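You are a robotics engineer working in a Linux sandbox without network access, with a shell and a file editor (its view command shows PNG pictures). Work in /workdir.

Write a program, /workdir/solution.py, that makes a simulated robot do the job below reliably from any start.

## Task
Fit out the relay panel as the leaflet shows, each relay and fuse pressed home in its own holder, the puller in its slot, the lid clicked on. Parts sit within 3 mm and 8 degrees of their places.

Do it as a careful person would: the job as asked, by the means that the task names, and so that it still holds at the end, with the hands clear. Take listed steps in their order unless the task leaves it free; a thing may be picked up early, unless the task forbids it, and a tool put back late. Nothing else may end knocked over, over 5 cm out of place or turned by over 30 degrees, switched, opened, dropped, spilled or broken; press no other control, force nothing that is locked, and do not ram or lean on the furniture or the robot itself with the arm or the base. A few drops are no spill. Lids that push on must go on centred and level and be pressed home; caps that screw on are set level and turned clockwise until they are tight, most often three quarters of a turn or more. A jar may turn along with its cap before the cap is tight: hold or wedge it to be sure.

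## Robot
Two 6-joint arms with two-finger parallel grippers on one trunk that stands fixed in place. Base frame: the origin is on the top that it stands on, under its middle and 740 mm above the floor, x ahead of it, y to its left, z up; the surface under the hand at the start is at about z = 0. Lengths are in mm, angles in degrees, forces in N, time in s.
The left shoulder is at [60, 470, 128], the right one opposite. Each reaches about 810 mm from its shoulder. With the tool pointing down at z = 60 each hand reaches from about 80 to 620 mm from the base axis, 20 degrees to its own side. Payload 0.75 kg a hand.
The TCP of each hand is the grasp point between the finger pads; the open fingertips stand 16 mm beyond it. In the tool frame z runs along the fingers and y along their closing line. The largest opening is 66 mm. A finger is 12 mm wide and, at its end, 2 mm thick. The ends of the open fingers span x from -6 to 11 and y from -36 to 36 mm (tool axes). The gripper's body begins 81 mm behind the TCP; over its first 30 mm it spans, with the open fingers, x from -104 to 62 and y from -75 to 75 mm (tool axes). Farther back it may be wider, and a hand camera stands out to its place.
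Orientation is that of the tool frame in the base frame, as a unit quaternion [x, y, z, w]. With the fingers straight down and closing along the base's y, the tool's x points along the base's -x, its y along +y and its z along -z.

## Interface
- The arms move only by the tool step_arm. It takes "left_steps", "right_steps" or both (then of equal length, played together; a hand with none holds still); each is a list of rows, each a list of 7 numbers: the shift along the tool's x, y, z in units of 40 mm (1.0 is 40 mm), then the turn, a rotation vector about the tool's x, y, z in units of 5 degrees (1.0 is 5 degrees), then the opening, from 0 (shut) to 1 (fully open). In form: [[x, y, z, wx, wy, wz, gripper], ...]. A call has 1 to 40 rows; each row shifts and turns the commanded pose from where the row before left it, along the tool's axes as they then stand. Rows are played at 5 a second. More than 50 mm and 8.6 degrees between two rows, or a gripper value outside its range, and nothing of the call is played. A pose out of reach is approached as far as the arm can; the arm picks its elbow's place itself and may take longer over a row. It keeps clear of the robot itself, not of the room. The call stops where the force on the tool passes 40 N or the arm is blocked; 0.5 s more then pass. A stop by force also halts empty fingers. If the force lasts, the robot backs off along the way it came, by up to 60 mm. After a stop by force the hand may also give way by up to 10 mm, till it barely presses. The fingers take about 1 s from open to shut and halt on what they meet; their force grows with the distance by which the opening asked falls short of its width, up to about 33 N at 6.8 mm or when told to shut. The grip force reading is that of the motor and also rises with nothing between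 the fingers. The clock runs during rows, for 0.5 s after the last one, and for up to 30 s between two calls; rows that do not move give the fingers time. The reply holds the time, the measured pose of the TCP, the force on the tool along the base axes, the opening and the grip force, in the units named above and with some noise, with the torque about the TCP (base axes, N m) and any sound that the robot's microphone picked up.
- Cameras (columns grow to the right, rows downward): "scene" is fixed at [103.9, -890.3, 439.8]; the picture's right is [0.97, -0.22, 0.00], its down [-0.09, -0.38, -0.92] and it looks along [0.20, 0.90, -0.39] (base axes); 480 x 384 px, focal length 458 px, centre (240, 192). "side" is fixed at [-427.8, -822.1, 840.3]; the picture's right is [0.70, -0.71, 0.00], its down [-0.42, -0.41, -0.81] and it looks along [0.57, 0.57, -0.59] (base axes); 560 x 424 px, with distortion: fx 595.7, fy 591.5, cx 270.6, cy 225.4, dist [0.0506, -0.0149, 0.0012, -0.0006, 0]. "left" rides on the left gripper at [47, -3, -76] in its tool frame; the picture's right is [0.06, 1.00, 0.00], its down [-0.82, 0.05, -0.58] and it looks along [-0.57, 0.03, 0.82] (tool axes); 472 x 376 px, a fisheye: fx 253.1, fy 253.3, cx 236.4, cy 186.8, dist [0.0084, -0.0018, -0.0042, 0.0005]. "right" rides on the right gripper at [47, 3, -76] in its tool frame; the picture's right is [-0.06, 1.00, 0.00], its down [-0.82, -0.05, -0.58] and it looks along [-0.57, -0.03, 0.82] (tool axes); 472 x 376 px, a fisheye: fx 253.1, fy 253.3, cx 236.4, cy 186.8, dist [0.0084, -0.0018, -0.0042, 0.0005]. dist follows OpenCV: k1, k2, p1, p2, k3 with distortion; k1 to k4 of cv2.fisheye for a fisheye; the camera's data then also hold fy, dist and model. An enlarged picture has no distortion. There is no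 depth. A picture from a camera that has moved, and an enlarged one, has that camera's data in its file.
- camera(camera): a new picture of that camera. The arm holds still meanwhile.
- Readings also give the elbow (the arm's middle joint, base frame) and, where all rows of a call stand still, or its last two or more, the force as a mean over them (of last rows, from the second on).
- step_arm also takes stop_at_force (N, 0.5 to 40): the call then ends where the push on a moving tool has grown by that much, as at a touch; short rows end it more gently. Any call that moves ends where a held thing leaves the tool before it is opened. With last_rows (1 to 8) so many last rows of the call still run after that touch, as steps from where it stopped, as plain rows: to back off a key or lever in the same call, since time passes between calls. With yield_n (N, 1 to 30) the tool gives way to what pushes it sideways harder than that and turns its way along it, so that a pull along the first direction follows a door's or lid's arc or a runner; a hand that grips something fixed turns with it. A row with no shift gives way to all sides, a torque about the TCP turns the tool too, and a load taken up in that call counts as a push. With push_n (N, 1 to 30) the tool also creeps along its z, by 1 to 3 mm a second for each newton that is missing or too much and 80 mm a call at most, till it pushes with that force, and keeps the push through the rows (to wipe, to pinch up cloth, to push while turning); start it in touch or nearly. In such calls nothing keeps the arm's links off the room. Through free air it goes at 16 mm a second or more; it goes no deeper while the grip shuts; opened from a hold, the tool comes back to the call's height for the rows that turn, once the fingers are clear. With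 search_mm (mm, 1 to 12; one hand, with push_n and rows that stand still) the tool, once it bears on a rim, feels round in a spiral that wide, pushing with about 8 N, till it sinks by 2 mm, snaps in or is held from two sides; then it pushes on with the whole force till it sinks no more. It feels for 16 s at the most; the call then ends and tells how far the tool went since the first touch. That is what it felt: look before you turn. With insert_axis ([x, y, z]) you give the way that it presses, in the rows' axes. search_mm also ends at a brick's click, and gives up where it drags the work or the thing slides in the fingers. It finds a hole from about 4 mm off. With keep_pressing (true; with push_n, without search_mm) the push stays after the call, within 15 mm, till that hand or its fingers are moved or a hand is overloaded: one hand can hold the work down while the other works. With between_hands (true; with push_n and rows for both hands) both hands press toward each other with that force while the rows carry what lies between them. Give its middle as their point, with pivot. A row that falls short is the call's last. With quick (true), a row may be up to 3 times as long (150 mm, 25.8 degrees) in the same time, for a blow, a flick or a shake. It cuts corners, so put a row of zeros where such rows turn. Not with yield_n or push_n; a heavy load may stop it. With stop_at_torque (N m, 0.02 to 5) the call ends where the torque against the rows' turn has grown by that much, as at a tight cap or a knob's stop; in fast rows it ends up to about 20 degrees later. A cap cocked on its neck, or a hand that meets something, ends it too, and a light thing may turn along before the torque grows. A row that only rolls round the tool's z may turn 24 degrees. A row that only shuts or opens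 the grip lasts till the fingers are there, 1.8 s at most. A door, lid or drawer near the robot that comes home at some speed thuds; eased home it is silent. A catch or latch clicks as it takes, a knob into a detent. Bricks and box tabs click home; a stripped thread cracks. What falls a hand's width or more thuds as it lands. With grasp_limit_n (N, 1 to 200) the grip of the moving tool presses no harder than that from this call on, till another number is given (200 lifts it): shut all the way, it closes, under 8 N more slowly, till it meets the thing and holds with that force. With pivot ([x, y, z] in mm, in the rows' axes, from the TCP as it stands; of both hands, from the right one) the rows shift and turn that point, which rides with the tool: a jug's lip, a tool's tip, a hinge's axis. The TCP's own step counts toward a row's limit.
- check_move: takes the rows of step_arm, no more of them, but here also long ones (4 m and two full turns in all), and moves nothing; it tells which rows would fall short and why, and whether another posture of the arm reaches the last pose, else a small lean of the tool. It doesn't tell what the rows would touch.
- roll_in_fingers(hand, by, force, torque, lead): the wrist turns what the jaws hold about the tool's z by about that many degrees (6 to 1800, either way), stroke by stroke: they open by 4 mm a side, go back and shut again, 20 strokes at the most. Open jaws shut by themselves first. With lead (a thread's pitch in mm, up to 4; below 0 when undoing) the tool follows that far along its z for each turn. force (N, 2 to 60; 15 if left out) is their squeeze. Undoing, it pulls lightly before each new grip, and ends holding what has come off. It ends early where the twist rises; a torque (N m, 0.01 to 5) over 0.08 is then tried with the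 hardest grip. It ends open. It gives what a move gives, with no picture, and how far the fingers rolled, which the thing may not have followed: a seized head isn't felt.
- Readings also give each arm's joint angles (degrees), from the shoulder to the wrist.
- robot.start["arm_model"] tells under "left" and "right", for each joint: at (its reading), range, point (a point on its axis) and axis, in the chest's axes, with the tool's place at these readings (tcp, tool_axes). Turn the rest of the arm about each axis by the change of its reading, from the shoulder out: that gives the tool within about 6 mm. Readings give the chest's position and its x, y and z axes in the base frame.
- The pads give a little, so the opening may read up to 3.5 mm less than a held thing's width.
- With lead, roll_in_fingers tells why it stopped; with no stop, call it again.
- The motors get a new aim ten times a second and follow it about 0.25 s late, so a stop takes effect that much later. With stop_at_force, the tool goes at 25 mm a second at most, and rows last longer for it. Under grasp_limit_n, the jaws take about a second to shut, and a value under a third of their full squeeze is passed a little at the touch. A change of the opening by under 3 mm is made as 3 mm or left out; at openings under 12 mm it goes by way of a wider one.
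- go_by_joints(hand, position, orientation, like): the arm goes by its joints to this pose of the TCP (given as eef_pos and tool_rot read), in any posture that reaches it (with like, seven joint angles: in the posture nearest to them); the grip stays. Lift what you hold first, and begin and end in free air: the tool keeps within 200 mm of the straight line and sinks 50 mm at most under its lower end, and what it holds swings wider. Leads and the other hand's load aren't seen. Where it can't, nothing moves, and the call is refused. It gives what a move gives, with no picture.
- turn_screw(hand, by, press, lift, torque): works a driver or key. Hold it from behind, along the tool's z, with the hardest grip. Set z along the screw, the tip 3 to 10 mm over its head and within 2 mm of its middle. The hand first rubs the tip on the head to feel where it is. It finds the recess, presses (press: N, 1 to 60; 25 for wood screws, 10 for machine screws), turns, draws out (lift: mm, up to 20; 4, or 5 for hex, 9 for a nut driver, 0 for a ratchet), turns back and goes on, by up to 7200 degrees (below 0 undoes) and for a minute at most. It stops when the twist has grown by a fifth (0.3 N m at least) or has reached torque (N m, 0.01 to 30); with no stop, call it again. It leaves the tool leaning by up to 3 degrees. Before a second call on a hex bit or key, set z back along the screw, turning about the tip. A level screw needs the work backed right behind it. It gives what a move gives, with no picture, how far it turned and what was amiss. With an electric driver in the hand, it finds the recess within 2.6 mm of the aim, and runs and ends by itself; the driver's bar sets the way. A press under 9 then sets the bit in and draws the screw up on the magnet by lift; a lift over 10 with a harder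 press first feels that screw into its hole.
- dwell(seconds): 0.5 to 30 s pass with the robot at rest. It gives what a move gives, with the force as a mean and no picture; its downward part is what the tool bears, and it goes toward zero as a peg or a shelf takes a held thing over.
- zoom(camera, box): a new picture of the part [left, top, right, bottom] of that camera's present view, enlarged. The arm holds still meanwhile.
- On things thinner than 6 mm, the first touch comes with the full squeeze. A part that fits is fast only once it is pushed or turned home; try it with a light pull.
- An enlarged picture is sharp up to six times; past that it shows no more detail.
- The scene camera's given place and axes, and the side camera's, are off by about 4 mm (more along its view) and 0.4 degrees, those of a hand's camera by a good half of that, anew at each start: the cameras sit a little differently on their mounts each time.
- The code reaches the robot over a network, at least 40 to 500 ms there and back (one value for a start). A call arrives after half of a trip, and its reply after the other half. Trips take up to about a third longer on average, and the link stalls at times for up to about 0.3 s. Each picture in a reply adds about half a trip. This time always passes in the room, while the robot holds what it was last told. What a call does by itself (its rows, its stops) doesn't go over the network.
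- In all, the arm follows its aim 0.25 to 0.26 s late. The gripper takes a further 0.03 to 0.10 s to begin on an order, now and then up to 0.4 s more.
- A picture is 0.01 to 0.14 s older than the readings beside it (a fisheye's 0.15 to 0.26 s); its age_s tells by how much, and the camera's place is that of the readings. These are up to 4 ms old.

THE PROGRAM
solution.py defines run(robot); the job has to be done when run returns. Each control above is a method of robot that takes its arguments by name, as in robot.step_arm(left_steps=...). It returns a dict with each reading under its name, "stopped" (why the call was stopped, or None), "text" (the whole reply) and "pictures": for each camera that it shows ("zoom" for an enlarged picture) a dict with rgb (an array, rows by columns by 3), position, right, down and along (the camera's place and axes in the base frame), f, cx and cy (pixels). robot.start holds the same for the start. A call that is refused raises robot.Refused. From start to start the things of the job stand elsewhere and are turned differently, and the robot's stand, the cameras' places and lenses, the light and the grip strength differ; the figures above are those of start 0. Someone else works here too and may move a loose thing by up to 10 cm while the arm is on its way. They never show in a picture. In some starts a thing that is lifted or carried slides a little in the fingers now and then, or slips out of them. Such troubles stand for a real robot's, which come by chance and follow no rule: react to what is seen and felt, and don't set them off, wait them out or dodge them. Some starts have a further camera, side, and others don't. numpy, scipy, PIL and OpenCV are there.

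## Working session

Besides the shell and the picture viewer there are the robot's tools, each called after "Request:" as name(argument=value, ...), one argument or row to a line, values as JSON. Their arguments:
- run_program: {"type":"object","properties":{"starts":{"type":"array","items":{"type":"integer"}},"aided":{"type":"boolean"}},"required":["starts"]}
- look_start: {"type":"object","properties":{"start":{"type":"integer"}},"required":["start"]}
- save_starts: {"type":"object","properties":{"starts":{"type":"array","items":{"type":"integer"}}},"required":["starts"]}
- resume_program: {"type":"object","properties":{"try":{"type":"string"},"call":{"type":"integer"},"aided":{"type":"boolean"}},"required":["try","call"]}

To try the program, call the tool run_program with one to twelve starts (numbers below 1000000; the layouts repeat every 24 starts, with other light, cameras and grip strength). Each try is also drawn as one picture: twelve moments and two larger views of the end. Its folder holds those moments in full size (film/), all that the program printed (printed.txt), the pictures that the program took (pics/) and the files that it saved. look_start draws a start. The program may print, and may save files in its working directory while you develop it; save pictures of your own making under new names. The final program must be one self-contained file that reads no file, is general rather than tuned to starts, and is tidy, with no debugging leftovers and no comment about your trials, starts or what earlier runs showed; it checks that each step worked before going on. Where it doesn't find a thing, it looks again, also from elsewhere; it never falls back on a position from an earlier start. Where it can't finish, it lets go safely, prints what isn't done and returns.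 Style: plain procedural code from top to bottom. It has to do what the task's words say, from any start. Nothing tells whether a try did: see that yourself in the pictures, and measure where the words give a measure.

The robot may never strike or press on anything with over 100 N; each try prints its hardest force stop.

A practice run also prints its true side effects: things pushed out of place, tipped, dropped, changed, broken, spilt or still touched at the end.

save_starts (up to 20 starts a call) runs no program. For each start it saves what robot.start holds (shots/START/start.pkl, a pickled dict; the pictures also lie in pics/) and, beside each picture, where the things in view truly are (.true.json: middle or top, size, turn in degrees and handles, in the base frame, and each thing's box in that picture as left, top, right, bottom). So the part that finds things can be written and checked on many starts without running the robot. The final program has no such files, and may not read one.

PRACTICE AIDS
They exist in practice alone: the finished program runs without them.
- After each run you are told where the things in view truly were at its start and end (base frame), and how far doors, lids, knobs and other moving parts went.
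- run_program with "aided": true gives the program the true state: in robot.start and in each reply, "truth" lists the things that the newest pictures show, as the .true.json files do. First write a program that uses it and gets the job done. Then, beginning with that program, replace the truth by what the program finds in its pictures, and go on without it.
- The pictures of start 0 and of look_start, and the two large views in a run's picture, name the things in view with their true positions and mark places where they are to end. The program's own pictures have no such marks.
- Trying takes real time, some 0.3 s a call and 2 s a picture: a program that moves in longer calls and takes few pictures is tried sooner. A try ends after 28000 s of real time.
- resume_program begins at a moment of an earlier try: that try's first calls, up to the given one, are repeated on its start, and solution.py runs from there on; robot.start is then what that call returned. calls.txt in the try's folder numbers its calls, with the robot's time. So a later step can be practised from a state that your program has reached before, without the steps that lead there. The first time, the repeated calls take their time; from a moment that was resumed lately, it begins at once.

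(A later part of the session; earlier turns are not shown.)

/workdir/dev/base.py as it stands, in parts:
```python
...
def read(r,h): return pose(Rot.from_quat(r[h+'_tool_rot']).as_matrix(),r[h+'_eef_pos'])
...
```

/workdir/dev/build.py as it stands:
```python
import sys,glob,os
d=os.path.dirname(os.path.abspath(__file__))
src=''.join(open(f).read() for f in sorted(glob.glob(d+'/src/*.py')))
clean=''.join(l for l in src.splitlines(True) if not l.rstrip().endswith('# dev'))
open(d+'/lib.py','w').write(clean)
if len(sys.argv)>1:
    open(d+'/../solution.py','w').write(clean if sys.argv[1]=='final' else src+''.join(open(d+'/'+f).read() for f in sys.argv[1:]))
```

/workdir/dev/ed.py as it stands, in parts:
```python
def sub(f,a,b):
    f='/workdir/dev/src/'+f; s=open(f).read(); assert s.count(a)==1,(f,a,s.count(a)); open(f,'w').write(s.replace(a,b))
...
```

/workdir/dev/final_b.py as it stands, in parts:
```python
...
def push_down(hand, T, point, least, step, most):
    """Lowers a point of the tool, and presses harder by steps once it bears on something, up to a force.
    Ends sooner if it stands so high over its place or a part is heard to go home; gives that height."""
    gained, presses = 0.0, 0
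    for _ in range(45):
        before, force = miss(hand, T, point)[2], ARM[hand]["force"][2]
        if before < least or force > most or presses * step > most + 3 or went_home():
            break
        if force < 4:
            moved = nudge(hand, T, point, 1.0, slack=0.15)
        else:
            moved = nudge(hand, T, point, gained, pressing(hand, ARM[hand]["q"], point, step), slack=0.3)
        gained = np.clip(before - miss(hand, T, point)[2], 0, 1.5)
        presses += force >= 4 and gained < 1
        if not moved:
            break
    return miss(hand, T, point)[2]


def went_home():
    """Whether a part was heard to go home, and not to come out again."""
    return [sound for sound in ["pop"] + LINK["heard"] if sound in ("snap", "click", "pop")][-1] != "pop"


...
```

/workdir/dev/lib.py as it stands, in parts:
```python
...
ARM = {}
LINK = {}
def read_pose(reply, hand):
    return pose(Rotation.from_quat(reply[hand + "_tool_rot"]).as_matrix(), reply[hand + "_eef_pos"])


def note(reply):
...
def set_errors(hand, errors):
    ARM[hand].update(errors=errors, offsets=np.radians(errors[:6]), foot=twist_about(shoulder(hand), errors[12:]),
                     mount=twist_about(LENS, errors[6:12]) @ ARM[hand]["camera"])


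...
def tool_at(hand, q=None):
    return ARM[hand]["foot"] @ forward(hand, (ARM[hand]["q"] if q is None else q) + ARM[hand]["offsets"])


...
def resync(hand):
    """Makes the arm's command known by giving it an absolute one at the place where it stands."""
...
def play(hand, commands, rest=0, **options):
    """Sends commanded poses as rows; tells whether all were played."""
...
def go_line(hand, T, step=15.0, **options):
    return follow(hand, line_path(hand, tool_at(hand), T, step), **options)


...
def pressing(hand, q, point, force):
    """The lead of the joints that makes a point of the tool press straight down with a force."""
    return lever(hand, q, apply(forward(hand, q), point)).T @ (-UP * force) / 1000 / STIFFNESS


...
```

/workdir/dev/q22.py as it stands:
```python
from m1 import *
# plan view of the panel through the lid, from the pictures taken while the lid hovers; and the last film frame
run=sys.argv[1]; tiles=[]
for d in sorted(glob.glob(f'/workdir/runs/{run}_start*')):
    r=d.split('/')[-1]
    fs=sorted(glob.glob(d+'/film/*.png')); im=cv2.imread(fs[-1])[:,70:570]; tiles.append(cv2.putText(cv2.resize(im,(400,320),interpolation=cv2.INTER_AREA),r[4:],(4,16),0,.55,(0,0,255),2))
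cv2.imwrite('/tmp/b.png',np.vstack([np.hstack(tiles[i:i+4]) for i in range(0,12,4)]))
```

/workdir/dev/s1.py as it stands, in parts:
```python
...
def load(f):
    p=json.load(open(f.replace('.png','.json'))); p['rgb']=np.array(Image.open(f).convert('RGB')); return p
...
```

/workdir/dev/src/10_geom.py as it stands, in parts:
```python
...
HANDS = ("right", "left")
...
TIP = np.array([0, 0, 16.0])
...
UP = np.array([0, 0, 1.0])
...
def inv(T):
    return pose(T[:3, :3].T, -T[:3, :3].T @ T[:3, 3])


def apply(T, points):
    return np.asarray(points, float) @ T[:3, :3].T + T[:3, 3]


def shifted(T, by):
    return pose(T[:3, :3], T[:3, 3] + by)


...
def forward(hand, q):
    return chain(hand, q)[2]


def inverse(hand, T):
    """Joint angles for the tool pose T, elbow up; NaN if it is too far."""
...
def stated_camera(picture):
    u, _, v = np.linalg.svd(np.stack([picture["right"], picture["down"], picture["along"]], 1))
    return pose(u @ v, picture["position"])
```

Request:
run_program(
  starts=[120,122,123,125,126,128,130,132,133,136,139,143],
)

```text
start 120: the program ran to its end; ended at 2361 s after 1693 calls; force stops 0; side effects: none; picture: runs/046_start120/film.png
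truly, at the start (base frame, mm): fuse puller middle [253.0, 169.0, 22.0], turned -90.0 degrees; black relay middle [113.0, -308.0, 14.0], turned 94.0 degrees; yellow relay middle [329.0, -166.0, 20.0], turned -77.0 degrees; grey relay middle [150.0, 24.0, 14.0], turned 129.0 degrees; small brown relay middle [443.0, -183.0, 8.0], turned -4.0 degrees; small blue relay middle [378.0, -448.0, 8.0], turned -29.0 degrees; large blue fuse middle [412.0, -346.0, 4.0], turned -99.0 degrees; large orange fuse middle [163.0, -374.0, 4.0], turned -78.0 degrees; large red fuse middle [375.0, -227.0, 4.0], turned 143.0 degrees; large green fuse middle [399.0, -100.0, 4.0], turned -52.0 degrees; small orange fuse middle [279.0, 383.0, 3.0], turned -108.0 degrees; small red fuse middle [122.0, 339.0, 3.0], turned -132.0 degrees; small blue fuse middle [420.0, 13.0, 3.0], turned 62.0 degrees; small yellow fuse middle [107.0, 131.0, 3.0], turned 59.0 degrees; small red fuse middle [172.0, -122.0, 3.0], turned -139.0 degrees; small green fuse middle [454.0, -97.0, 3.0], turned 70.0 degrees
truly, at the end (base frame, mm): fuse puller middle [291.0, -124.0, 38.0], turned -90.0 degrees; black relay middle [333.0, 54.0, 42.0], turned -90.0 degrees; yellow relay middle [333.0, 7.0, 42.0], turned -90.0 degrees; grey relay middle [333.0, -41.0, 42.0], turned -90.0 degrees; small brown relay middle [333.0, -81.0, 42.0], turned -180.0 degrees; small blue relay middle [333.0, -118.0, 42.0], turned -180.0 degrees; large blue fuse middle [291.0, 52.0, 39.0], turned 90.0 degrees; large orange fuse middle [291.0, 6.0, 39.0], turned 90.0 degrees; large red fuse middle [291.0, -40.0, 39.0], turned -90.0 degrees; large green fuse middle [291.0, -86.0, 39.0], turned 90.0 degrees; small orange fuse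 middle [256.0, 62.0, 37.0], turned 0.0 degrees; small red fuse middle [256.0, -30.0, 37.0], turned 0.0 degrees; small blue fuse middle [255.0, -99.0, 37.0], turned 0.0 degrees; small yellow fuse middle [256.0, -7.0, 38.0], turned 0.0 degrees; small red fuse middle [256.0, 39.0, 37.0], turned 180.0 degrees; small green fuse middle [256.0, -53.0, 37.0], turned 180.0 degrees
The panel is fitted out and closed.

start 122: the program ran to its end; ended at 2247 s after 1703 calls; force stops 0; side effects: none; picture: runs/046_start122/film.png
truly, at the start (base frame, mm): fuse puller middle [289.0, 183.0, 22.0], turned -85.0 degrees; black relay middle [168.0, -22.0, 14.0], turned -121.0 degrees; yellow relay middle [188.0, -365.0, 14.0], turned -138.0 degrees; grey relay middle [382.0, -272.0, 14.0], turned -55.0 degrees; small brown relay middle [135.0, -234.0, 8.0], turned 21.0 degrees; small blue relay middle [438.0, -356.0, 8.0], turned 98.0 degrees; large blue fuse middle [427.0, -55.0, 4.0], turned -132.0 degrees; large orange fuse middle [260.0, -167.0, 10.0], turned 7.0 degrees; large red fuse middle [104.0, -149.0, 4.0], turned -119.0 degrees; large green fuse middle [163.0, -175.0, 4.0], turned 148.0 degrees; small orange fuse middle [180.0, 379.0, 3.0], turned 5.0 degrees; small red fuse middle [468.0, 151.0, 3.0], turned -173.0 degrees; small blue fuse middle [167.0, 238.0, 3.0], turned 77.0 degrees; small yellow fuse middle [463.0, 14.0, 3.0], turned -93.0 degrees; small red fuse middle [444.0, 57.0, 3.0], turned -62.0 degrees; small green fuse middle [136.0, 88.0, 3.0], turned -170.0 degrees
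truly, at the end (base frame, mm): fuse puller middle [291.0, -124.0, 38.0], turned -90.0 degrees; black relay middle [333.0, 55.0, 42.0], turned 90.0 degrees; yellow relay middle [333.0, 7.0, 42.0], turned -90.0 degrees; grey relay middle [333.0, -40.0, 42.0], turned -90.0 degrees; small brown relay middle [333.0, -81.0, 42.0], turned 180.0 degrees; small blue relay middle [333.0, -118.0, 42.0], turned -180.0 degrees; large blue fuse middle [291.0, 52.0, 39.0], turned -90.0 degrees; large orange fuse middle [291.0, 6.0, 38.0], turned 90.0 degrees; large red fuse middle [291.0, -40.0, 39.0], turned -90.0 degrees; large green fuse middle [291.0, -86.0, 39.0], turned -90.0 degrees; small orange fuse middle [256.0, 62.0, 37.0], turned 0.0 degrees; small red fuse middle [256.0, 39.0, 37.0], turned 0.0 degrees; small blue fuse middle [256.0, 16.0, 38.0], turned 0.0 degrees; small yellow fuse middle [256.0, -7.0, 37.0], turned 0.0 degrees; small red fuse middle [256.0, -30.0, 37.0], turned 0.0 degrees; small green fuse middle [256.0, -53.0, 37.0], turned 0.0 degrees
The panel is fitted out and closed.

start 123: the program ran to its end; ended at 2262 s after 1658 calls; force stops 0; side effects: none; picture: runs/046_start123/film.png
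truly, at the start (base frame, mm): fuse puller middle [288.0, 249.0, 22.0], turned -83.0 degrees; black relay middle [438.0, -85.0, 14.0], turned 7.0 degrees; yellow relay middle [404.0, -244.0, 14.0], turned -152.0 degrees; grey relay middle [121.0, -255.0, 14.0], turned -12.0 degrees; small brown relay middle [463.0, -212.0, 8.0], turned -73.0 degrees; small blue relay middle [139.0, -330.0, 8.0], turned -116.0 degrees; large blue fuse middle [368.0, -118.0, 4.0], turned 131.0 degrees; large orange fuse middle [175.0, 20.0, 4.0], turned 81.0 degrees; large red fuse middle [149.0, -134.0, 4.0], turned 146.0 degrees; large green fuse middle [335.0, -321.0, 4.0], turned -11.0 degrees; small orange fuse middle [34.0, 236.0, 3.0], turned 103.0 degrees; small red fuse middle [443.0, 112.0, 3.0], turned -32.0 degrees; small blue fuse middle [107.0, 163.0, 3.0], turned -81.0 degrees; small yellow fuse middle [100.0, 239.0, 3.0], turned 119.0 degrees; small red fuse middle [161.0, 130.0, 3.0], turned 94.0 degrees; small green fuse middle [446.0, 51.0, 3.0], turned -82.0 degrees
truly, at the end (base frame, mm): fuse puller middle [291.0, -24.0, 38.0], turned 90.0 degrees; black relay middle [333.0, 154.0, 42.0], turned -90.0 degrees; yellow relay middle [333.0, 107.0, 42.0], turned -90.0 degrees; grey relay middle [333.0, 60.0, 42.0], turned -90.0 degrees; small brown relay middle [333.0, 18.0, 42.0], turned -180.0 degrees; small blue relay middle [333.0, -18.0, 42.0], turned -180.0 degrees; large blue fuse middle [291.0, 152.0, 39.0], turned 90.0 degrees; large orange fuse middle [291.0, 105.0, 38.0], turned -90.0 degrees; large red fuse middle [291.0, 60.0, 39.0], turned -90.0 degrees; large green fuse middle [291.0, 14.0, 38.0], turned 90.0 degrees; small orange fuse middle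 [256.0, 162.0, 37.0], turned 0.0 degrees; small red fuse middle [256.0, 139.0, 37.0], turned 0.0 degrees; small blue fuse middle [256.0, 116.0, 38.0], turned 0.0 degrees; small yellow fuse middle [255.0, 93.0, 37.0], turned 0.0 degrees; small red fuse middle [256.0, 70.0, 38.0], turned 0.0 degrees; small green fuse middle [256.0, 47.0, 37.0], turned 0.0 degrees
The panel is fitted out and closed.

start 125: the program ran to its end; ended at 2430 s after 1694 calls; force stops 0; side effects: none; picture: runs/046_start125/film.png
truly, at the start (base frame, mm): fuse puller middle [273.0, 195.0, 22.0], turned -93.0 degrees; black relay middle [162.0, -142.0, 14.0], turned 169.0 degrees; yellow relay middle [433.0, -366.0, 14.0], turned -120.0 degrees; grey relay middle [444.0, -424.0, 14.0], turned -159.0 degrees; small brown relay middle [61.0, -267.0, 8.0], turned -157.0 degrees; small blue relay middle [371.0, -421.0, 8.0], turned 43.0 degrees; large blue fuse middle [367.0, -336.0, 4.0], turned -156.0 degrees; large orange fuse middle [154.0, -344.0, 4.0], turned 91.0 degrees; large red fuse middle [379.0, -252.0, 4.0], turned -167.0 degrees; large green fuse middle [434.0, -237.0, 4.0], turned -139.0 degrees; small orange fuse middle [192.0, 286.0, 3.0], turned -128.0 degrees; small red fuse middle [106.0, 78.0, 3.0], turned -41.0 degrees; small blue fuse middle [251.0, 122.0, 6.0], turned -142.0 degrees; small yellow fuse middle [154.0, 214.0, 3.0], turned -77.0 degrees; small red fuse middle [410.0, 31.0, 3.0], turned -130.0 degrees; small green fuse middle [427.0, 81.0, 3.0], turned -175.0 degrees
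truly, at the end (base frame, mm): fuse puller middle [291.0, -124.0, 38.0], turned -89.0 degrees; black relay middle [333.0, 54.0, 42.0], turned -90.0 degrees; yellow relay middle [333.0, 6.0, 42.0], turned -90.0 degrees; grey relay middle [333.0, -40.0, 42.0], turned -90.0 degrees; small brown relay middle [333.0, -81.0, 42.0], turned 180.0 degrees; small blue relay middle [333.0, -118.0, 42.0], turned 180.0 degrees; large blue fuse middle [291.0, 52.0, 39.0], turned 90.0 degrees; large orange fuse middle [291.0, 6.0, 39.0], turned 90.0 degrees; large red fuse middle [291.0, -40.0, 39.0], turned -90.0 degrees; large green fuse middle [291.0, -86.0, 39.0], turned 90.0 degrees; small orange fuse middle [256.0, 62.0, 37.0], turned 0.0 degrees; small red fuse middle [255.0, 39.0, 37.0], turned 0.0 degrees; small blue fuse middle [256.0, 16.0, 37.0], turned 0.0 degrees; small yellow fuse middle [256.0, -7.0, 37.0], turned 0.0 degrees; small red fuse middle [256.0, -30.0, 37.0], turned 0.0 degrees; small green fuse middle [256.0, -53.0, 38.0], turned 0.0 degrees
The panel is fitted out and closed.

start 126: the program ran to its end; ended at 2430 s after 1681 calls; force stops 0; side effects: none; picture: runs/046_start126/film.png
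truly, at the start (base frame, mm): fuse puller middle [253.0, 269.0, 22.0], turned -90.0 degrees; black relay middle [410.0, -87.0, 14.0], turned -24.0 degrees; yellow relay middle [442.0, -232.0, 14.0], turned -86.0 degrees; grey relay middle [361.0, -145.0, 14.0], turned 113.0 degrees; small brown relay middle [414.0, -174.0, 8.0], turned 99.0 degrees; small blue relay middle [94.0, 46.0, 8.0], turned -69.0 degrees; large blue fuse middle [409.0, -321.0, 4.0], turned 23.0 degrees; large orange fuse middle [420.0, 62.0, 4.0], turned 82.0 degrees; large red fuse middle [388.0, -429.0, 4.0], turned 140.0 degrees; large green fuse middle [123.0, 129.0, 4.0], turned -53.0 degrees; small orange fuse middle [181.0, 89.0, 3.0], turned 28.0 degrees; small red fuse middle [215.0, 138.0, 5.0], turned -89.0 degrees; small blue fuse middle [201.0, 233.0, 3.0], turned 108.0 degrees; small yellow fuse middle [56.0, 150.0, 3.0], turned 155.0 degrees; small red fuse middle [417.0, 119.0, 3.0], turned -159.0 degrees; small green fuse middle [462.0, 271.0, 3.0], turned -156.0 degrees
truly, at the end (base frame, mm): fuse puller middle [291.0, -24.0, 38.0], turned -90.0 degrees; black relay middle [333.0, 154.0, 42.0], turned -90.0 degrees; yellow relay middle [333.0, 107.0, 42.0], turned -90.0 degrees; grey relay middle [333.0, 60.0, 42.0], turned -90.0 degrees; small brown relay middle [333.0, 19.0, 42.0], turned -180.0 degrees; small blue relay middle [333.0, -18.0, 42.0], turned -180.0 degrees; large blue fuse middle [291.0, 153.0, 39.0], turned -90.0 degrees; large orange fuse middle [291.0, 106.0, 40.0], turned -90.0 degrees; large red fuse middle [291.0, 60.0, 39.0], turned -90.0 degrees; large green fuse middle [291.0, 14.0, 39.0], turned -90.0 degrees; small orange fuse middle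 [256.0, 162.0, 38.0], turned 180.0 degrees; small red fuse middle [256.0, 139.0, 38.0], turned 0.0 degrees; small blue fuse middle [256.0, 1.0, 37.0], turned 0.0 degrees; small yellow fuse middle [256.0, 93.0, 37.0], turned 0.0 degrees; small red fuse middle [256.0, 70.0, 37.0], turned 0.0 degrees; small green fuse middle [256.0, 47.0, 37.0], turned 0.0 degrees
The panel is fitted out and closed.

start 128: the program ran to its end; ended at 2619 s after 1950 calls; force stops 0; side effects: none; picture: runs/046_start128/film.png
truly, at the start (base frame, mm): fuse puller middle [253.0, 169.0, 22.0], turned -90.0 degrees; black relay middle [74.0, -306.0, 14.0], turned 169.0 degrees; yellow relay middle [174.0, -169.0, 14.0], turned 123.0 degrees; grey relay middle [443.0, -98.0, 14.0], turned 110.0 degrees; small brown relay middle [118.0, -74.0, 8.0], turned 97.0 degrees; small blue relay middle [62.0, -217.0, 8.0], turned -19.0 degrees; large blue fuse middle [211.0, -414.0, 4.0], turned 92.0 degrees; large orange fuse middle [439.0, 9.0, 4.0], turned -80.0 degrees; large red fuse middle [414.0, -278.0, 4.0], turned 147.0 degrees; large green fuse middle [357.0, -337.0, 4.0], turned -24.0 degrees; small orange fuse middle [165.0, 163.0, 3.0], turned 86.0 degrees; small blue fuse middle [379.0, -112.0, 6.0], turned 13.0 degrees; small yellow fuse middle [331.0, 412.0, 3.0], turned 86.0 degrees; small red fuse middle [178.0, 427.0, 3.0], turned -79.0 degrees; small green fuse middle [78.0, 194.0, 3.0], turned -168.0 degrees; small white fuse middle [332.0, 432.0, 3.0], turned -80.0 degrees
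truly, at the end (base frame, mm): fuse puller middle [291.0, -124.0, 38.0], turned -90.0 degrees; black relay middle [333.0, 54.0, 42.0], turned -90.0 degrees; yellow relay middle [333.0, 7.0, 42.0], turned -90.0 degrees; grey relay middle [333.0, -40.0, 42.0], turned -90.0 degrees; small brown relay middle [333.0, -81.0, 42.0], turned -180.0 degrees; small blue relay middle [333.0, -118.0, 42.0], turned 180.0 degrees; large blue fuse middle [291.0, 51.0, 38.0], turned 90.0 degrees; large orange fuse middle [291.0, 6.0, 39.0], turned -90.0 degrees; large red fuse middle [291.0, -40.0, 39.0], turned -90.0 degrees; large green fuse middle [291.0, -86.0, 39.0], turned 90.0 degrees; small orange fuse middle [256.0, 62.0, 38.0], turned 0.0 degrees; small red fuse middle [256.0, 39.0, 37.0], turned 180.0 degrees; small blue fuse middle [256.0, -99.0, 37.0], turned -180.0 degrees; small yellow fuse middle [256.0, -7.0, 38.0], turned 0.0 degrees; small red fuse middle [256.0, -30.0, 37.0], turned 0.0 degrees; small green fuse middle [256.0, -53.0, 37.0], turned 0.0 degrees
The panel is fitted out and closed.

start 130: the program ran to its end; ended at 2507 s after 1829 calls; force stops 0; side effects: none; picture: runs/046_start130/film.png
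truly, at the start (base frame, mm): fuse puller middle [253.0, 169.0, 22.0], turned -90.0 degrees; black relay middle [63.0, -315.0, 14.0], turned -117.0 degrees; yellow relay middle [398.0, -414.0, 14.0], turned -59.0 degrees; grey relay middle [436.0, -497.0, 14.0], turned 64.0 degrees; small brown relay middle [122.0, -262.0, 8.0], turned 12.0 degrees; small blue relay middle [408.0, -297.0, 8.0], turned 162.0 degrees; large blue fuse middle [178.0, -218.0, 4.0], turned -92.0 degrees; large orange fuse middle [391.0, -24.0, 4.0], turned 94.0 degrees; large red fuse middle [150.0, 10.0, 4.0], turned -138.0 degrees; large green fuse middle [189.0, -358.0, 4.0], turned 92.0 degrees; small orange fuse middle [252.0, 390.0, 3.0], turned 30.0 degrees; small red fuse middle [19.0, 167.0, 3.0], turned -104.0 degrees; small blue fuse middle [173.0, 178.0, 3.0], turned 171.0 degrees; small yellow fuse middle [401.0, 140.0, 3.0], turned -13.0 degrees; small red fuse middle [199.0, 10.0, 3.0], turned 177.0 degrees; small green fuse middle [359.0, 363.0, 3.0], turned 172.0 degrees
truly, at the end (base frame, mm): fuse puller middle [291.0, -124.0, 38.0], turned -90.0 degrees; black relay middle [333.0, 54.0, 42.0], turned -90.0 degrees; yellow relay middle [333.0, 7.0, 42.0], turned -90.0 degrees; grey relay middle [333.0, -40.0, 42.0], turned -90.0 degrees; small brown relay middle [333.0, -81.0, 42.0], turned -180.0 degrees; small blue relay middle [333.0, -118.0, 42.0], turned -180.0 degrees; large blue fuse middle [291.0, 52.0, 38.0], turned 90.0 degrees; large orange fuse middle [291.0, 5.0, 39.0], turned 90.0 degrees; large red fuse middle [291.0, -40.0, 38.0], turned -90.0 degrees; large green fuse middle [291.0, -86.0, 39.0], turned 90.0 degrees; small orange fuse middle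 [256.0, 62.0, 38.0], turned 0.0 degrees; small red fuse middle [256.0, 39.0, 37.0], turned 0.0 degrees; small blue fuse middle [256.0, 16.0, 37.0], turned 0.0 degrees; small yellow fuse middle [256.0, -7.0, 37.0], turned 0.0 degrees; small red fuse middle [256.0, -30.0, 37.0], turned 180.0 degrees; small green fuse middle [256.0, -53.0, 38.0], turned 0.0 degrees
The panel is fitted out and closed.

start 132: the program ran to its end; ended at 2711 s after 1768 calls; force stops 0; side effects: none; picture: runs/046_start132/film.png
truly, at the start (base frame, mm): fuse puller middle [253.0, 269.0, 22.0], turned -90.0 degrees; black relay middle [410.0, -2.0, 14.0], turned 111.0 degrees; yellow relay middle [408.0, -296.0, 14.0], turned 85.0 degrees; grey relay middle [355.0, -376.0, 14.0], turned 52.0 degrees; small brown relay middle [394.0, -232.0, 8.0], turned 143.0 degrees; small blue relay middle [96.0, -275.0, 8.0], turned 169.0 degrees; large blue fuse middle [95.0, -39.0, 4.0], turned 162.0 degrees; large orange fuse middle [138.0, 91.0, 4.0], turned -166.0 degrees; large red fuse middle [376.0, -152.0, 4.0], turned -12.0 degrees; large green fuse middle [100.0, -201.0, 4.0], turned -61.0 degrees; small orange fuse middle [457.0, 234.0, 3.0], turned 55.0 degrees; small red fuse middle [101.0, 274.0, 3.0], turned -69.0 degrees; small blue fuse middle [142.0, 331.0, 3.0], turned 146.0 degrees; small yellow fuse middle [367.0, 520.0, 3.0], turned -115.0 degrees; small red fuse middle [59.0, 204.0, 3.0], turned -14.0 degrees; small green fuse middle [191.0, 368.0, 3.0], turned 74.0 degrees
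truly, at the end (base frame, mm): fuse puller middle [291.0, -24.0, 38.0], turned 90.0 degrees; black relay middle [333.0, 154.0, 42.0], turned 90.0 degrees; yellow relay middle [333.0, 107.0, 42.0], turned -90.0 degrees; grey relay middle [333.0, 59.0, 42.0], turned -90.0 degrees; small brown relay middle [333.0, 19.0, 42.0], turned 180.0 degrees; small blue relay middle [333.0, -18.0, 42.0], turned -180.0 degrees; large blue fuse middle [291.0, 152.0, 39.0], turned 90.0 degrees; large orange fuse middle [291.0, 106.0, 39.0], turned -90.0 degrees; large red fuse middle [291.0, 60.0, 38.0], turned -90.0 degrees; large green fuse middle [291.0, 13.0, 39.0], turned 90.0 degrees; small orange fuse middle [256.0, 162.0, 38.0], turned 0.0 degrees; small red fuse middle [256.0, 139.0, 37.0], turned 0.0 degrees; small blue fuse middle [256.0, 116.0, 37.0], turned 0.0 degrees; small yellow fuse middle [255.0, 93.0, 37.0], turned 0.0 degrees; small red fuse middle [256.0, 70.0, 37.0], turned 0.0 degrees; small green fuse middle [256.0, 47.0, 38.0], turned 0.0 degrees
The panel is fitted out and closed.

start 133: the program ran to its end; ended at 2767 s after 1696 calls; force stops 0; side effects: none; picture: runs/046_start133/film.png
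truly, at the start (base frame, mm): fuse puller middle [265.0, 263.0, 22.0], turned -89.0 degrees; black relay middle [341.0, -361.0, 14.0], turned -41.0 degrees; yellow relay middle [363.0, -137.0, 14.0], turned -167.0 degrees; grey relay middle [154.0, -377.0, 14.0], turned -159.0 degrees; small brown relay middle [379.0, -302.0, 8.0], turned -112.0 degrees; small blue relay middle [94.0, -180.0, 8.0], turned 136.0 degrees; large blue fuse middle [128.0, -19.0, 4.0], turned -81.0 degrees; large orange fuse middle [104.0, -240.0, 4.0], turned 88.0 degrees; large red fuse middle [254.0, -73.0, 11.0], turned 113.0 degrees; large green fuse middle [403.0, -256.0, 4.0], turned 90.0 degrees; small orange fuse middle [162.0, 296.0, 3.0], turned -88.0 degrees; small red fuse middle [207.0, 2.0, 3.0], turned 169.0 degrees; small blue fuse middle [422.0, 113.0, 3.0], turned -15.0 degrees; small yellow fuse middle [171.0, 136.0, 3.0], turned 5.0 degrees; small red fuse middle [530.0, 174.0, 3.0], turned -155.0 degrees; small green fuse middle [261.0, 519.0, 3.0], turned -8.0 degrees
truly, at the end (base frame, mm): fuse puller middle [291.0, -24.0, 38.0], turned -90.0 degrees; black relay middle [333.0, 154.0, 42.0], turned -90.0 degrees; yellow relay middle [333.0, 107.0, 42.0], turned -90.0 degrees; grey relay middle [333.0, 60.0, 42.0], turned -90.0 degrees; small brown relay middle [333.0, 19.0, 42.0], turned 180.0 degrees; small blue relay middle [333.0, -18.0, 42.0], turned -180.0 degrees; large blue fuse middle [291.0, 152.0, 39.0], turned 90.0 degrees; large orange fuse middle [291.0, 106.0, 38.0], turned -90.0 degrees; large red fuse middle [291.0, 59.0, 39.0], turned -90.0 degrees; large green fuse middle [291.0, 14.0, 39.0], turned -90.0 degrees; small orange fuse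 middle [256.0, 162.0, 37.0], turned 0.0 degrees; small red fuse middle [256.0, 70.0, 37.0], turned 0.0 degrees; small blue fuse middle [256.0, 116.0, 37.0], turned 0.0 degrees; small yellow fuse middle [256.0, 93.0, 38.0], turned 0.0 degrees; small red fuse middle [256.0, 139.0, 37.0], turned 0.0 degrees; small white fuse middle [256.0, 24.0, 37.0], turned 0.0 degrees
The panel is fitted out and closed.

start 136: the program ran to its end; ended at 2772 s after 1756 calls; force stops 0; side effects: none; picture: runs/046_start136/film.png
truly, at the start (base frame, mm): fuse puller middle [241.0, 262.0, 22.0], turned -94.0 degrees; black relay middle [335.0, -390.0, 14.0], turned -97.0 degrees; yellow relay middle [381.0, 51.0, 15.0], turned -2.0 degrees; grey relay middle [421.0, -286.0, 14.0], turned 118.0 degrees; small brown relay middle [173.0, -338.0, 8.0], turned 86.0 degrees; small blue relay middle [381.0, -227.0, 8.0], turned 170.0 degrees; large blue fuse middle [346.0, -307.0, 4.0], turned -56.0 degrees; large orange fuse middle [395.0, -131.0, 4.0], turned 170.0 degrees; large red fuse middle [122.0, -87.0, 4.0], turned 105.0 degrees; large green fuse middle [166.0, 41.0, 4.0], turned -6.0 degrees; small orange fuse middle [448.0, 64.0, 3.0], turned 91.0 degrees; small red fuse middle [211.0, 136.0, 5.0], turned -50.0 degrees; small blue fuse middle [455.0, 165.0, 3.0], turned -70.0 degrees; small yellow fuse middle [164.0, 323.0, 3.0], turned -102.0 degrees; small red fuse middle [214.0, 79.0, 5.0], turned -109.0 degrees; small green fuse middle [109.0, 81.0, 3.0], turned -54.0 degrees
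truly, at the end (base frame, mm): fuse puller middle [291.0, -24.0, 38.0], turned 90.0 degrees; black relay middle [333.0, 153.0, 42.0], turned -90.0 degrees; yellow relay middle [333.0, 107.0, 42.0], turned 90.0 degrees; grey relay middle [333.0, 59.0, 42.0], turned -90.0 degrees; small brown relay middle [333.0, 19.0, 42.0], turned 180.0 degrees; small blue relay middle [333.0, -18.0, 42.0], turned -180.0 degrees; large blue fuse middle [291.0, 152.0, 39.0], turned 90.0 degrees; large orange fuse middle [291.0, 106.0, 39.0], turned -90.0 degrees; large red fuse middle [291.0, 60.0, 39.0], turned -90.0 degrees; large green fuse middle [291.0, 14.0, 39.0], turned -90.0 degrees; small orange fuse middle [256.0, 162.0, 37.0], turned 0.0 degrees; small red fuse middle [256.0, 70.0, 38.0], turned 0.0 degrees; small blue fuse middle [256.0, 116.0, 37.0], turned 0.0 degrees; small yellow fuse middle [256.0, 93.0, 37.0], turned 0.0 degrees; small red fuse middle [256.0, 139.0, 37.0], turned 0.0 degrees; small green fuse middle [256.0, 47.0, 37.0], turned 0.0 degrees
The small red fuse slipped as it was lifted.
The panel is fitted out and closed.

start 139: the program ran to its end; ended at 2907 s after 1821 calls; force stops 0; side effects: none; picture: runs/046_start139/film.png
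truly, at the start (base frame, mm): fuse puller middle [253.0, 269.0, 22.0], turned -90.0 degrees; black relay middle [417.0, -33.0, 14.0], turned 23.0 degrees; yellow relay middle [402.0, -256.0, 14.0], turned -126.0 degrees; grey relay middle [201.0, 120.0, 17.0], turned 180.0 degrees; small brown relay middle [359.0, -183.0, 8.0], turned -47.0 degrees; small blue relay middle [164.0, -125.0, 8.0], turned -84.0 degrees; large blue fuse middle [149.0, -325.0, 4.0], turned -156.0 degrees; large orange fuse middle [383.0, -125.0, 4.0], turned 165.0 degrees; large red fuse middle [321.0, -391.0, 4.0], turned -3.0 degrees; large green fuse middle [95.0, -152.0, 4.0], turned 16.0 degrees; small orange fuse middle [124.0, 181.0, 3.0], turned -87.0 degrees; small red fuse middle [192.0, 329.0, 3.0], turned 84.0 degrees; small blue fuse middle [385.0, 248.0, 3.0], turned 140.0 degrees; small yellow fuse middle [431.0, 199.0, 3.0], turned 101.0 degrees; small red fuse middle [111.0, 315.0, 3.0], turned -167.0 degrees; small green fuse middle [432.0, 153.0, 3.0], turned 18.0 degrees
truly, at the end (base frame, mm): fuse puller middle [291.0, -24.0, 38.0], turned -90.0 degrees; black relay middle [333.0, 153.0, 42.0], turned -90.0 degrees; yellow relay middle [333.0, 106.0, 42.0], turned -90.0 degrees; grey relay middle [333.0, 59.0, 42.0], turned -90.0 degrees; small brown relay middle [333.0, 19.0, 42.0], turned -180.0 degrees; small blue relay middle [333.0, -18.0, 42.0], turned -180.0 degrees; large blue fuse middle [291.0, 152.0, 39.0], turned 90.0 degrees; large orange fuse middle [291.0, 106.0, 39.0], turned -90.0 degrees; large red fuse middle [291.0, 60.0, 39.0], turned -90.0 degrees; large green fuse middle [291.0, 14.0, 39.0], turned -90.0 degrees; small orange fuse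 middle [256.0, 162.0, 38.0], turned 180.0 degrees; small red fuse middle [256.0, 139.0, 37.0], turned 0.0 degrees; small blue fuse middle [256.0, 1.0, 37.0], turned 0.0 degrees; small yellow fuse middle [255.0, 93.0, 37.0], turned 0.0 degrees; small red fuse middle [256.0, 70.0, 37.0], turned 0.0 degrees; small green fuse middle [256.0, 47.0, 37.0], turned 180.0 degrees
The panel is fitted out and closed.

start 143: the program ran to its end; ended at 2959 s after 1721 calls; force stops 0; side effects: none; picture: runs/046_start143/film.png
truly, at the start (base frame, mm): fuse puller middle [203.0, 219.0, 22.0], turned -90.0 degrees; black relay middle [77.0, -231.0, 14.0], turned 35.0 degrees; yellow relay middle [378.0, -356.0, 14.0], turned -98.0 degrees; grey relay middle [124.0, -62.0, 14.0], turned -178.0 degrees; small brown relay middle [370.0, -96.0, 8.0], turned 55.0 degrees; small blue relay middle [269.0, -404.0, 8.0], turned 14.0 degrees; large blue fuse middle [308.0, -294.0, 4.0], turned -138.0 degrees; large orange fuse middle [374.0, -25.0, 4.0], turned 128.0 degrees; large red fuse middle [66.0, -139.0, 4.0], turned 123.0 degrees; large green fuse middle [388.0, -157.0, 4.0], turned -163.0 degrees; small orange fuse middle [118.0, 208.0, 3.0], turned -14.0 degrees; small red fuse middle [67.0, 319.0, 3.0], turned 127.0 degrees; small blue fuse middle [220.0, 175.0, 3.0], turned 92.0 degrees; small yellow fuse middle [92.0, 18.0, 3.0], turned 172.0 degrees; small red fuse middle [357.0, 112.0, 3.0], turned -160.0 degrees; small green fuse middle [96.0, 267.0, 3.0], turned 170.0 degrees
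truly, at the end (base frame, mm): fuse puller middle [241.0, -74.0, 38.0], turned -90.0 degrees; black relay middle [283.0, 103.0, 42.0], turned -90.0 degrees; yellow relay middle [283.0, 57.0, 42.0], turned -90.0 degrees; grey relay middle [283.0, 10.0, 42.0], turned -90.0 degrees; small brown relay middle [283.0, -31.0, 42.0], turned -180.0 degrees; small blue relay middle [283.0, -68.0, 42.0], turned -180.0 degrees; large blue fuse middle [241.0, 102.0, 39.0], turned -90.0 degrees; large orange fuse middle [241.0, 56.0, 39.0], turned -90.0 degrees; large red fuse middle [241.0, 10.0, 38.0], turned -90.0 degrees; large green fuse middle [241.0, -36.0, 39.0], turned -90.0 degrees; small orange fuse middle [206.0, 112.0, 37.0], turned 0.0 degrees; small red fuse middle [205.0, 89.0, 38.0], turned 0.0 degrees; small blue fuse middle [206.0, 66.0, 37.0], turned 0.0 degrees; small yellow fuse middle [206.0, 43.0, 37.0], turned 180.0 degrees; small red fuse middle [206.0, 20.0, 37.0], turned 0.0 degrees; small white fuse middle [206.0, -26.0, 37.0], turned 0.0 degrees
The panel is fitted out and closed.
```

```bash
cd /workdir/dev; python3 q22.py 046; python3 - <<'E'
L=[l.split() for l in open('/workdir/runs/046_start126/calls.txt')]
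out=[];n=0
for l in L:
    if l[3]=='step_arm': n+=1
    else:
        out.append((f'[{n}]' if n>3 else '.'*n)+(f' {l[0]}' if n>3 else '')+l[3][0]); n=0
print(''.join(out))
E
```

```text
gg..c.c.c..c.c.c.c.c.c.c.c.c.c.c.c..c.c.c..c.c.c.c.c.c.c.c.c.c.c.c..z.z.z[29] 103z.z.z[14] 122zz[15] 139zz[15] 156zz[21] 179z.z.z[21] 205z.z.z[17] 227zz[44] 273z.z.z[24] 302z.z.z[16] 323zz[25] 350z.z..z[17] 373z.z.z[15] 393zz[23] 418z.z.z[21] 444z.z.z[14] 463zz[33] 498z.z.z[25] 528z.z..z[27] 561zz[43] 606z.z..z[18] 630z.z.z[13] 648zz[44] 694z.z.z[17] 716z.z..z[14] 736zz[45] 783z.z.z[22] 810z.z.z[18] 833zz[51] 886z.z..z[21] 913z.z.z[19] 937zz[23] 962z.z.z[24] 991z.z.z[14] 1010zz[18] 1030zz[17] 1049z.z.c.z[21] 1077z.z.z[15] 1097zz[16] 1115zz[14] 1131zz[15] 1148z.z.z[15] 1168zz[18] 1188zz[15] 1205z.z.z[15] 1225z.z.z[13] 1243zz[25] 1270z.z.z[18] 1293z.z.z[12] 1310zz[28] 1340zz[13] 1355z.z.z[18] 1378z.z.z[12] 1395zz[14] 1411zz[14] 1427z.z.z[19] 1451z.z.z[13] 1469zz[17] 1488zz[15] 1505z.z.c.z[23] 1535z.z.z[12] 1552zz[27] 1581z.z.z[15] 1601zz[28] 1631z.z.z[14] 1650zz
```

View /tmp/b.png

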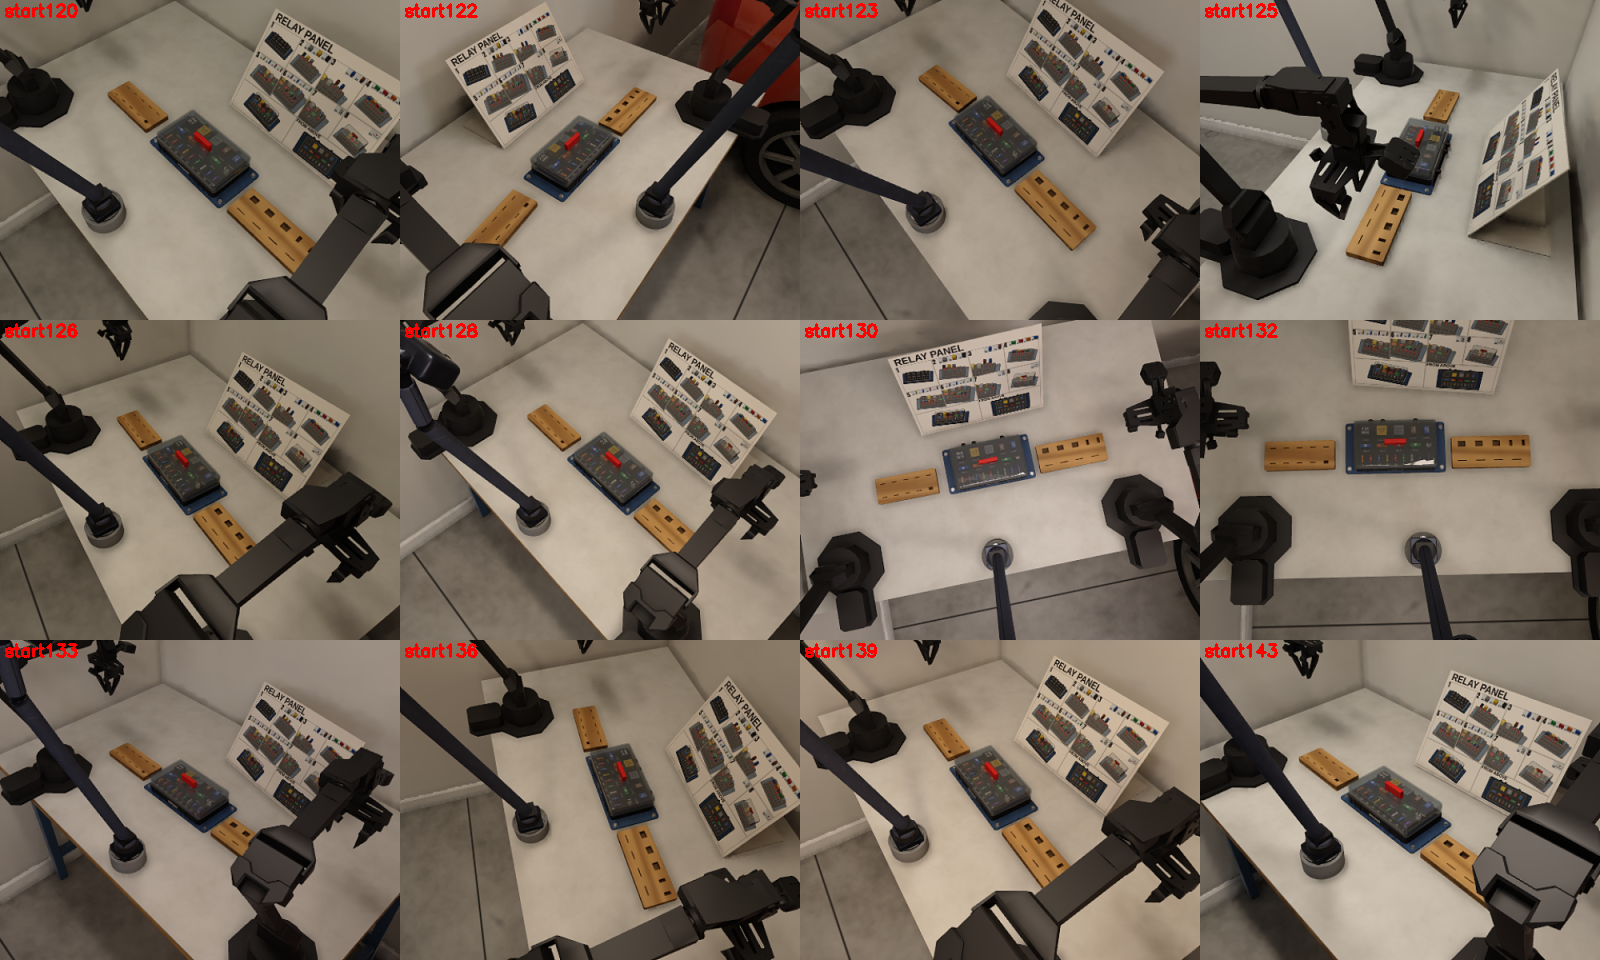

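Request:
save_starts(
  starts=[126],
)

```text
shots/126: start.pkl, pics/000_scene.true.json, pics/000_right.true.json, pics/000_left.true.json, pics/000_side.true.json
```

```bash
cd /workdir/dev; sed -n 676,696p ../runs/046_start126/calls.txt | tr '\n' ';'; cat > r126.py <<'E'

def main(robot):
    print([l for l in robot.start["text"].split("\n") if "heard" in l])
    first = pickle.load(open('/workdir/shots/126/start.pkl', 'rb'))
    LINK.update(robot=robot, heard=[])
    for hand in HANDS:
        lens = first["pictures"][hand]
        ARM[hand] = dict(bias=np.zeros(6), grip=1.0, lens=lens, camera=inv(read_pose(first, hand)) @ stated_camera(lens)); set_errors(hand, np.zeros(18))
    note(robot.start)
    for hand in HANDS: resync(hand)
E
python3 build.py devlog.py r126.py
```

```text
676 980.6 s step_arm;677 981.6 s step_arm;678 982.7 s step_arm;679 987.3 s step_arm;680 989.0 s step_arm;681 991.8 s step_arm;682 993.3 s step_arm;683 994.1 s step_arm;684 995.0 s step_arm;685 995.8 s step_arm;686 996.6 s step_arm;687 997.5 s step_arm;688 998.3 s step_arm;689 999.2 s step_arm;690 1000.0 s step_arm;691 1001.7 s step_arm;692 1005.0 s step_arm;693 1008.5 s step_arm;694 1008.7 s zoom;695 1011.0 s step_arm;696 1011.2 s zoom;
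```

```bash
cd /workdir/dev; cat >> r126.py <<'E'
    hand = min(HANDS, key=lambda h: ARM[h]["width"]); ARM[hand]["grip"] = 0.0
    print(hand, robot.start[hand + "_eef_pos"], robot.start[hand + "_contact_force"])
    for _ in range(14):
        play(hand, [forward(hand, inverse(hand, ARM[hand]["command"]) + pressing(hand, ARM[hand]["q"], TIP, 4))])
        print(apply(tool_at(hand), TIP), ARM[hand]["force"], LINK["heard"])
        if ARM[hand]["force"][2] > 33: break
    go_line(hand, shifted(tool_at(hand), 30 * UP), 5)
E
python3 build.py devlog.py r126.py
```

```text
(no output)
```

Request:
resume_program(
  try="046_start126",
  call=690,
)

```text
start 126: the program ran to its end; ended at 1011 s after 11 calls; force stops 0; side effects: none; picture: runs/048_start126/film.png
truly, at the start (base frame, mm): fuse puller middle [253.0, 269.0, 22.0], turned -90.0 degrees; black relay middle [410.0, -87.0, 14.0], turned -24.0 degrees; yellow relay middle [442.0, -232.0, 14.0], turned -86.0 degrees; grey relay middle [361.0, -145.0, 14.0], turned 113.0 degrees; small brown relay middle [414.0, -174.0, 8.0], turned 99.0 degrees; small blue relay middle [94.0, 46.0, 8.0], turned -69.0 degrees; large blue fuse middle [409.0, -321.0, 4.0], turned 23.0 degrees; large orange fuse middle [420.0, 62.0, 4.0], turned 82.0 degrees; large red fuse middle [388.0, -429.0, 4.0], turned 140.0 degrees; large green fuse middle [123.0, 129.0, 4.0], turned -53.0 degrees; small orange fuse middle [181.0, 89.0, 3.0], turned 28.0 degrees; small red fuse middle [215.0, 138.0, 5.0], turned -89.0 degrees; small blue fuse middle [201.0, 233.0, 3.0], turned 108.0 degrees; small yellow fuse middle [56.0, 150.0, 3.0], turned 155.0 degrees; small red fuse middle [417.0, 119.0, 3.0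], turned -159.0 degrees; small green fuse middle [462.0, 271.0, 3.0], turned -156.0 degrees
truly, at the end (base frame, mm): fuse puller middle [253.0, 269.0, 22.0], turned -90.0 degrees; black relay middle [333.0, 154.0, 42.0], turned -90.0 degrees; yellow relay middle [333.0, 107.0, 42.0], turned -90.0 degrees; grey relay middle [333.0, 60.0, 42.0], turned -90.0 degrees; small brown relay middle [333.0, 19.0, 42.0], turned -180.0 degrees; small blue relay middle [333.0, -18.0, 42.0], turned -180.0 degrees; large blue fuse middle [291.0, 153.0, 39.0], turned -90.0 degrees; large orange fuse middle [291.0, 106.0, 38.0], turned -90.0 degrees; large red fuse middle [388.0, -429.0, 4.0], turned 140.0 degrees; large green fuse middle [123.0, 129.0, 4.0], turned -53.0 degrees; small orange fuse middle [181.0, 89.0, 3.0], turned 28.0 degrees; small red fuse middle [215.0, 138.0, 5.0], turned -89.0 degrees; small blue fuse middle [201.0, 233.0, 3.0], turned 108.0 degrees; small yellow fuse middle [56.0, 150.0, 3.0], turned 155.0 degrees; small red fuse middle [417.0, 119.0, 3.0], turned -159.0 degrees; small green fuse middle [462.0, 271.0, 3.0], turned -156.0 degrees
['heard: snap']
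left [294.0, 104.5, 71.8] [1.4, -1.3, 5.6]
[293.9 104.7  56.1] [ 0.8 -0.3  1.3] ['snap']
[294.1 104.7  55.9] [ 1.9 -3.5  8. ] ['snap']
[293.8 105.2  54.7] [ 1.5 -1.6 10.3] ['snap']
[293.8 105.1  54.6] [ 2.1 -4.  14.7] ['snap']
[293.8 104.8  54.5] [ 3.2 -4.6 19.9] ['snap']
[293.8 104.8  54.4] [ 2.8 -4.7 23. ] ['snap']
[293.8 104.8  54.4] [ 2.1 -4.2 25.7] ['snap']
[293.8 104.8  54.3] [ 4.6 -6.9 35. ] ['snap']
calls 11 clock 1011 real 13 cpu 0
```

```bash
cd /workdir/dev; python3 - <<'E'
from ed import *
sub('70_insert.py','presses * step > most + 3 or went_home():','presses * step > most + 3 or went_home() and force > 15:')
sub('70_insert.py','Ends sooner if it stands so high over its place or a part is heard to go home; gives that height.','Ends sooner if it stands so high over its place, or bears firmly on a part that has snapped; gives that height.')
E
python3 build.py final; diff final_b.py ../solution.py; cp ../solution.py final_c.py; cp -r src src_ctx12c; python3 -c "import ast;ast.parse(open('../solution.py').read())"; grep -n "say(\|keep(\|# dev\|open(" ../solution.py
```

```text
1970c1970
<     Ends sooner if it stands so high over its place or a part is heard to go home; gives that height."""
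---
>     Ends sooner if it stands so high over its place, or bears firmly on a part that has snapped; gives that height."""
1974c1974
<         if before < least or force > most or presses * step > most + 3 or went_home():
---
>         if before < least or force > most or presses * step > most + 3 or went_home() and force > 15:
```

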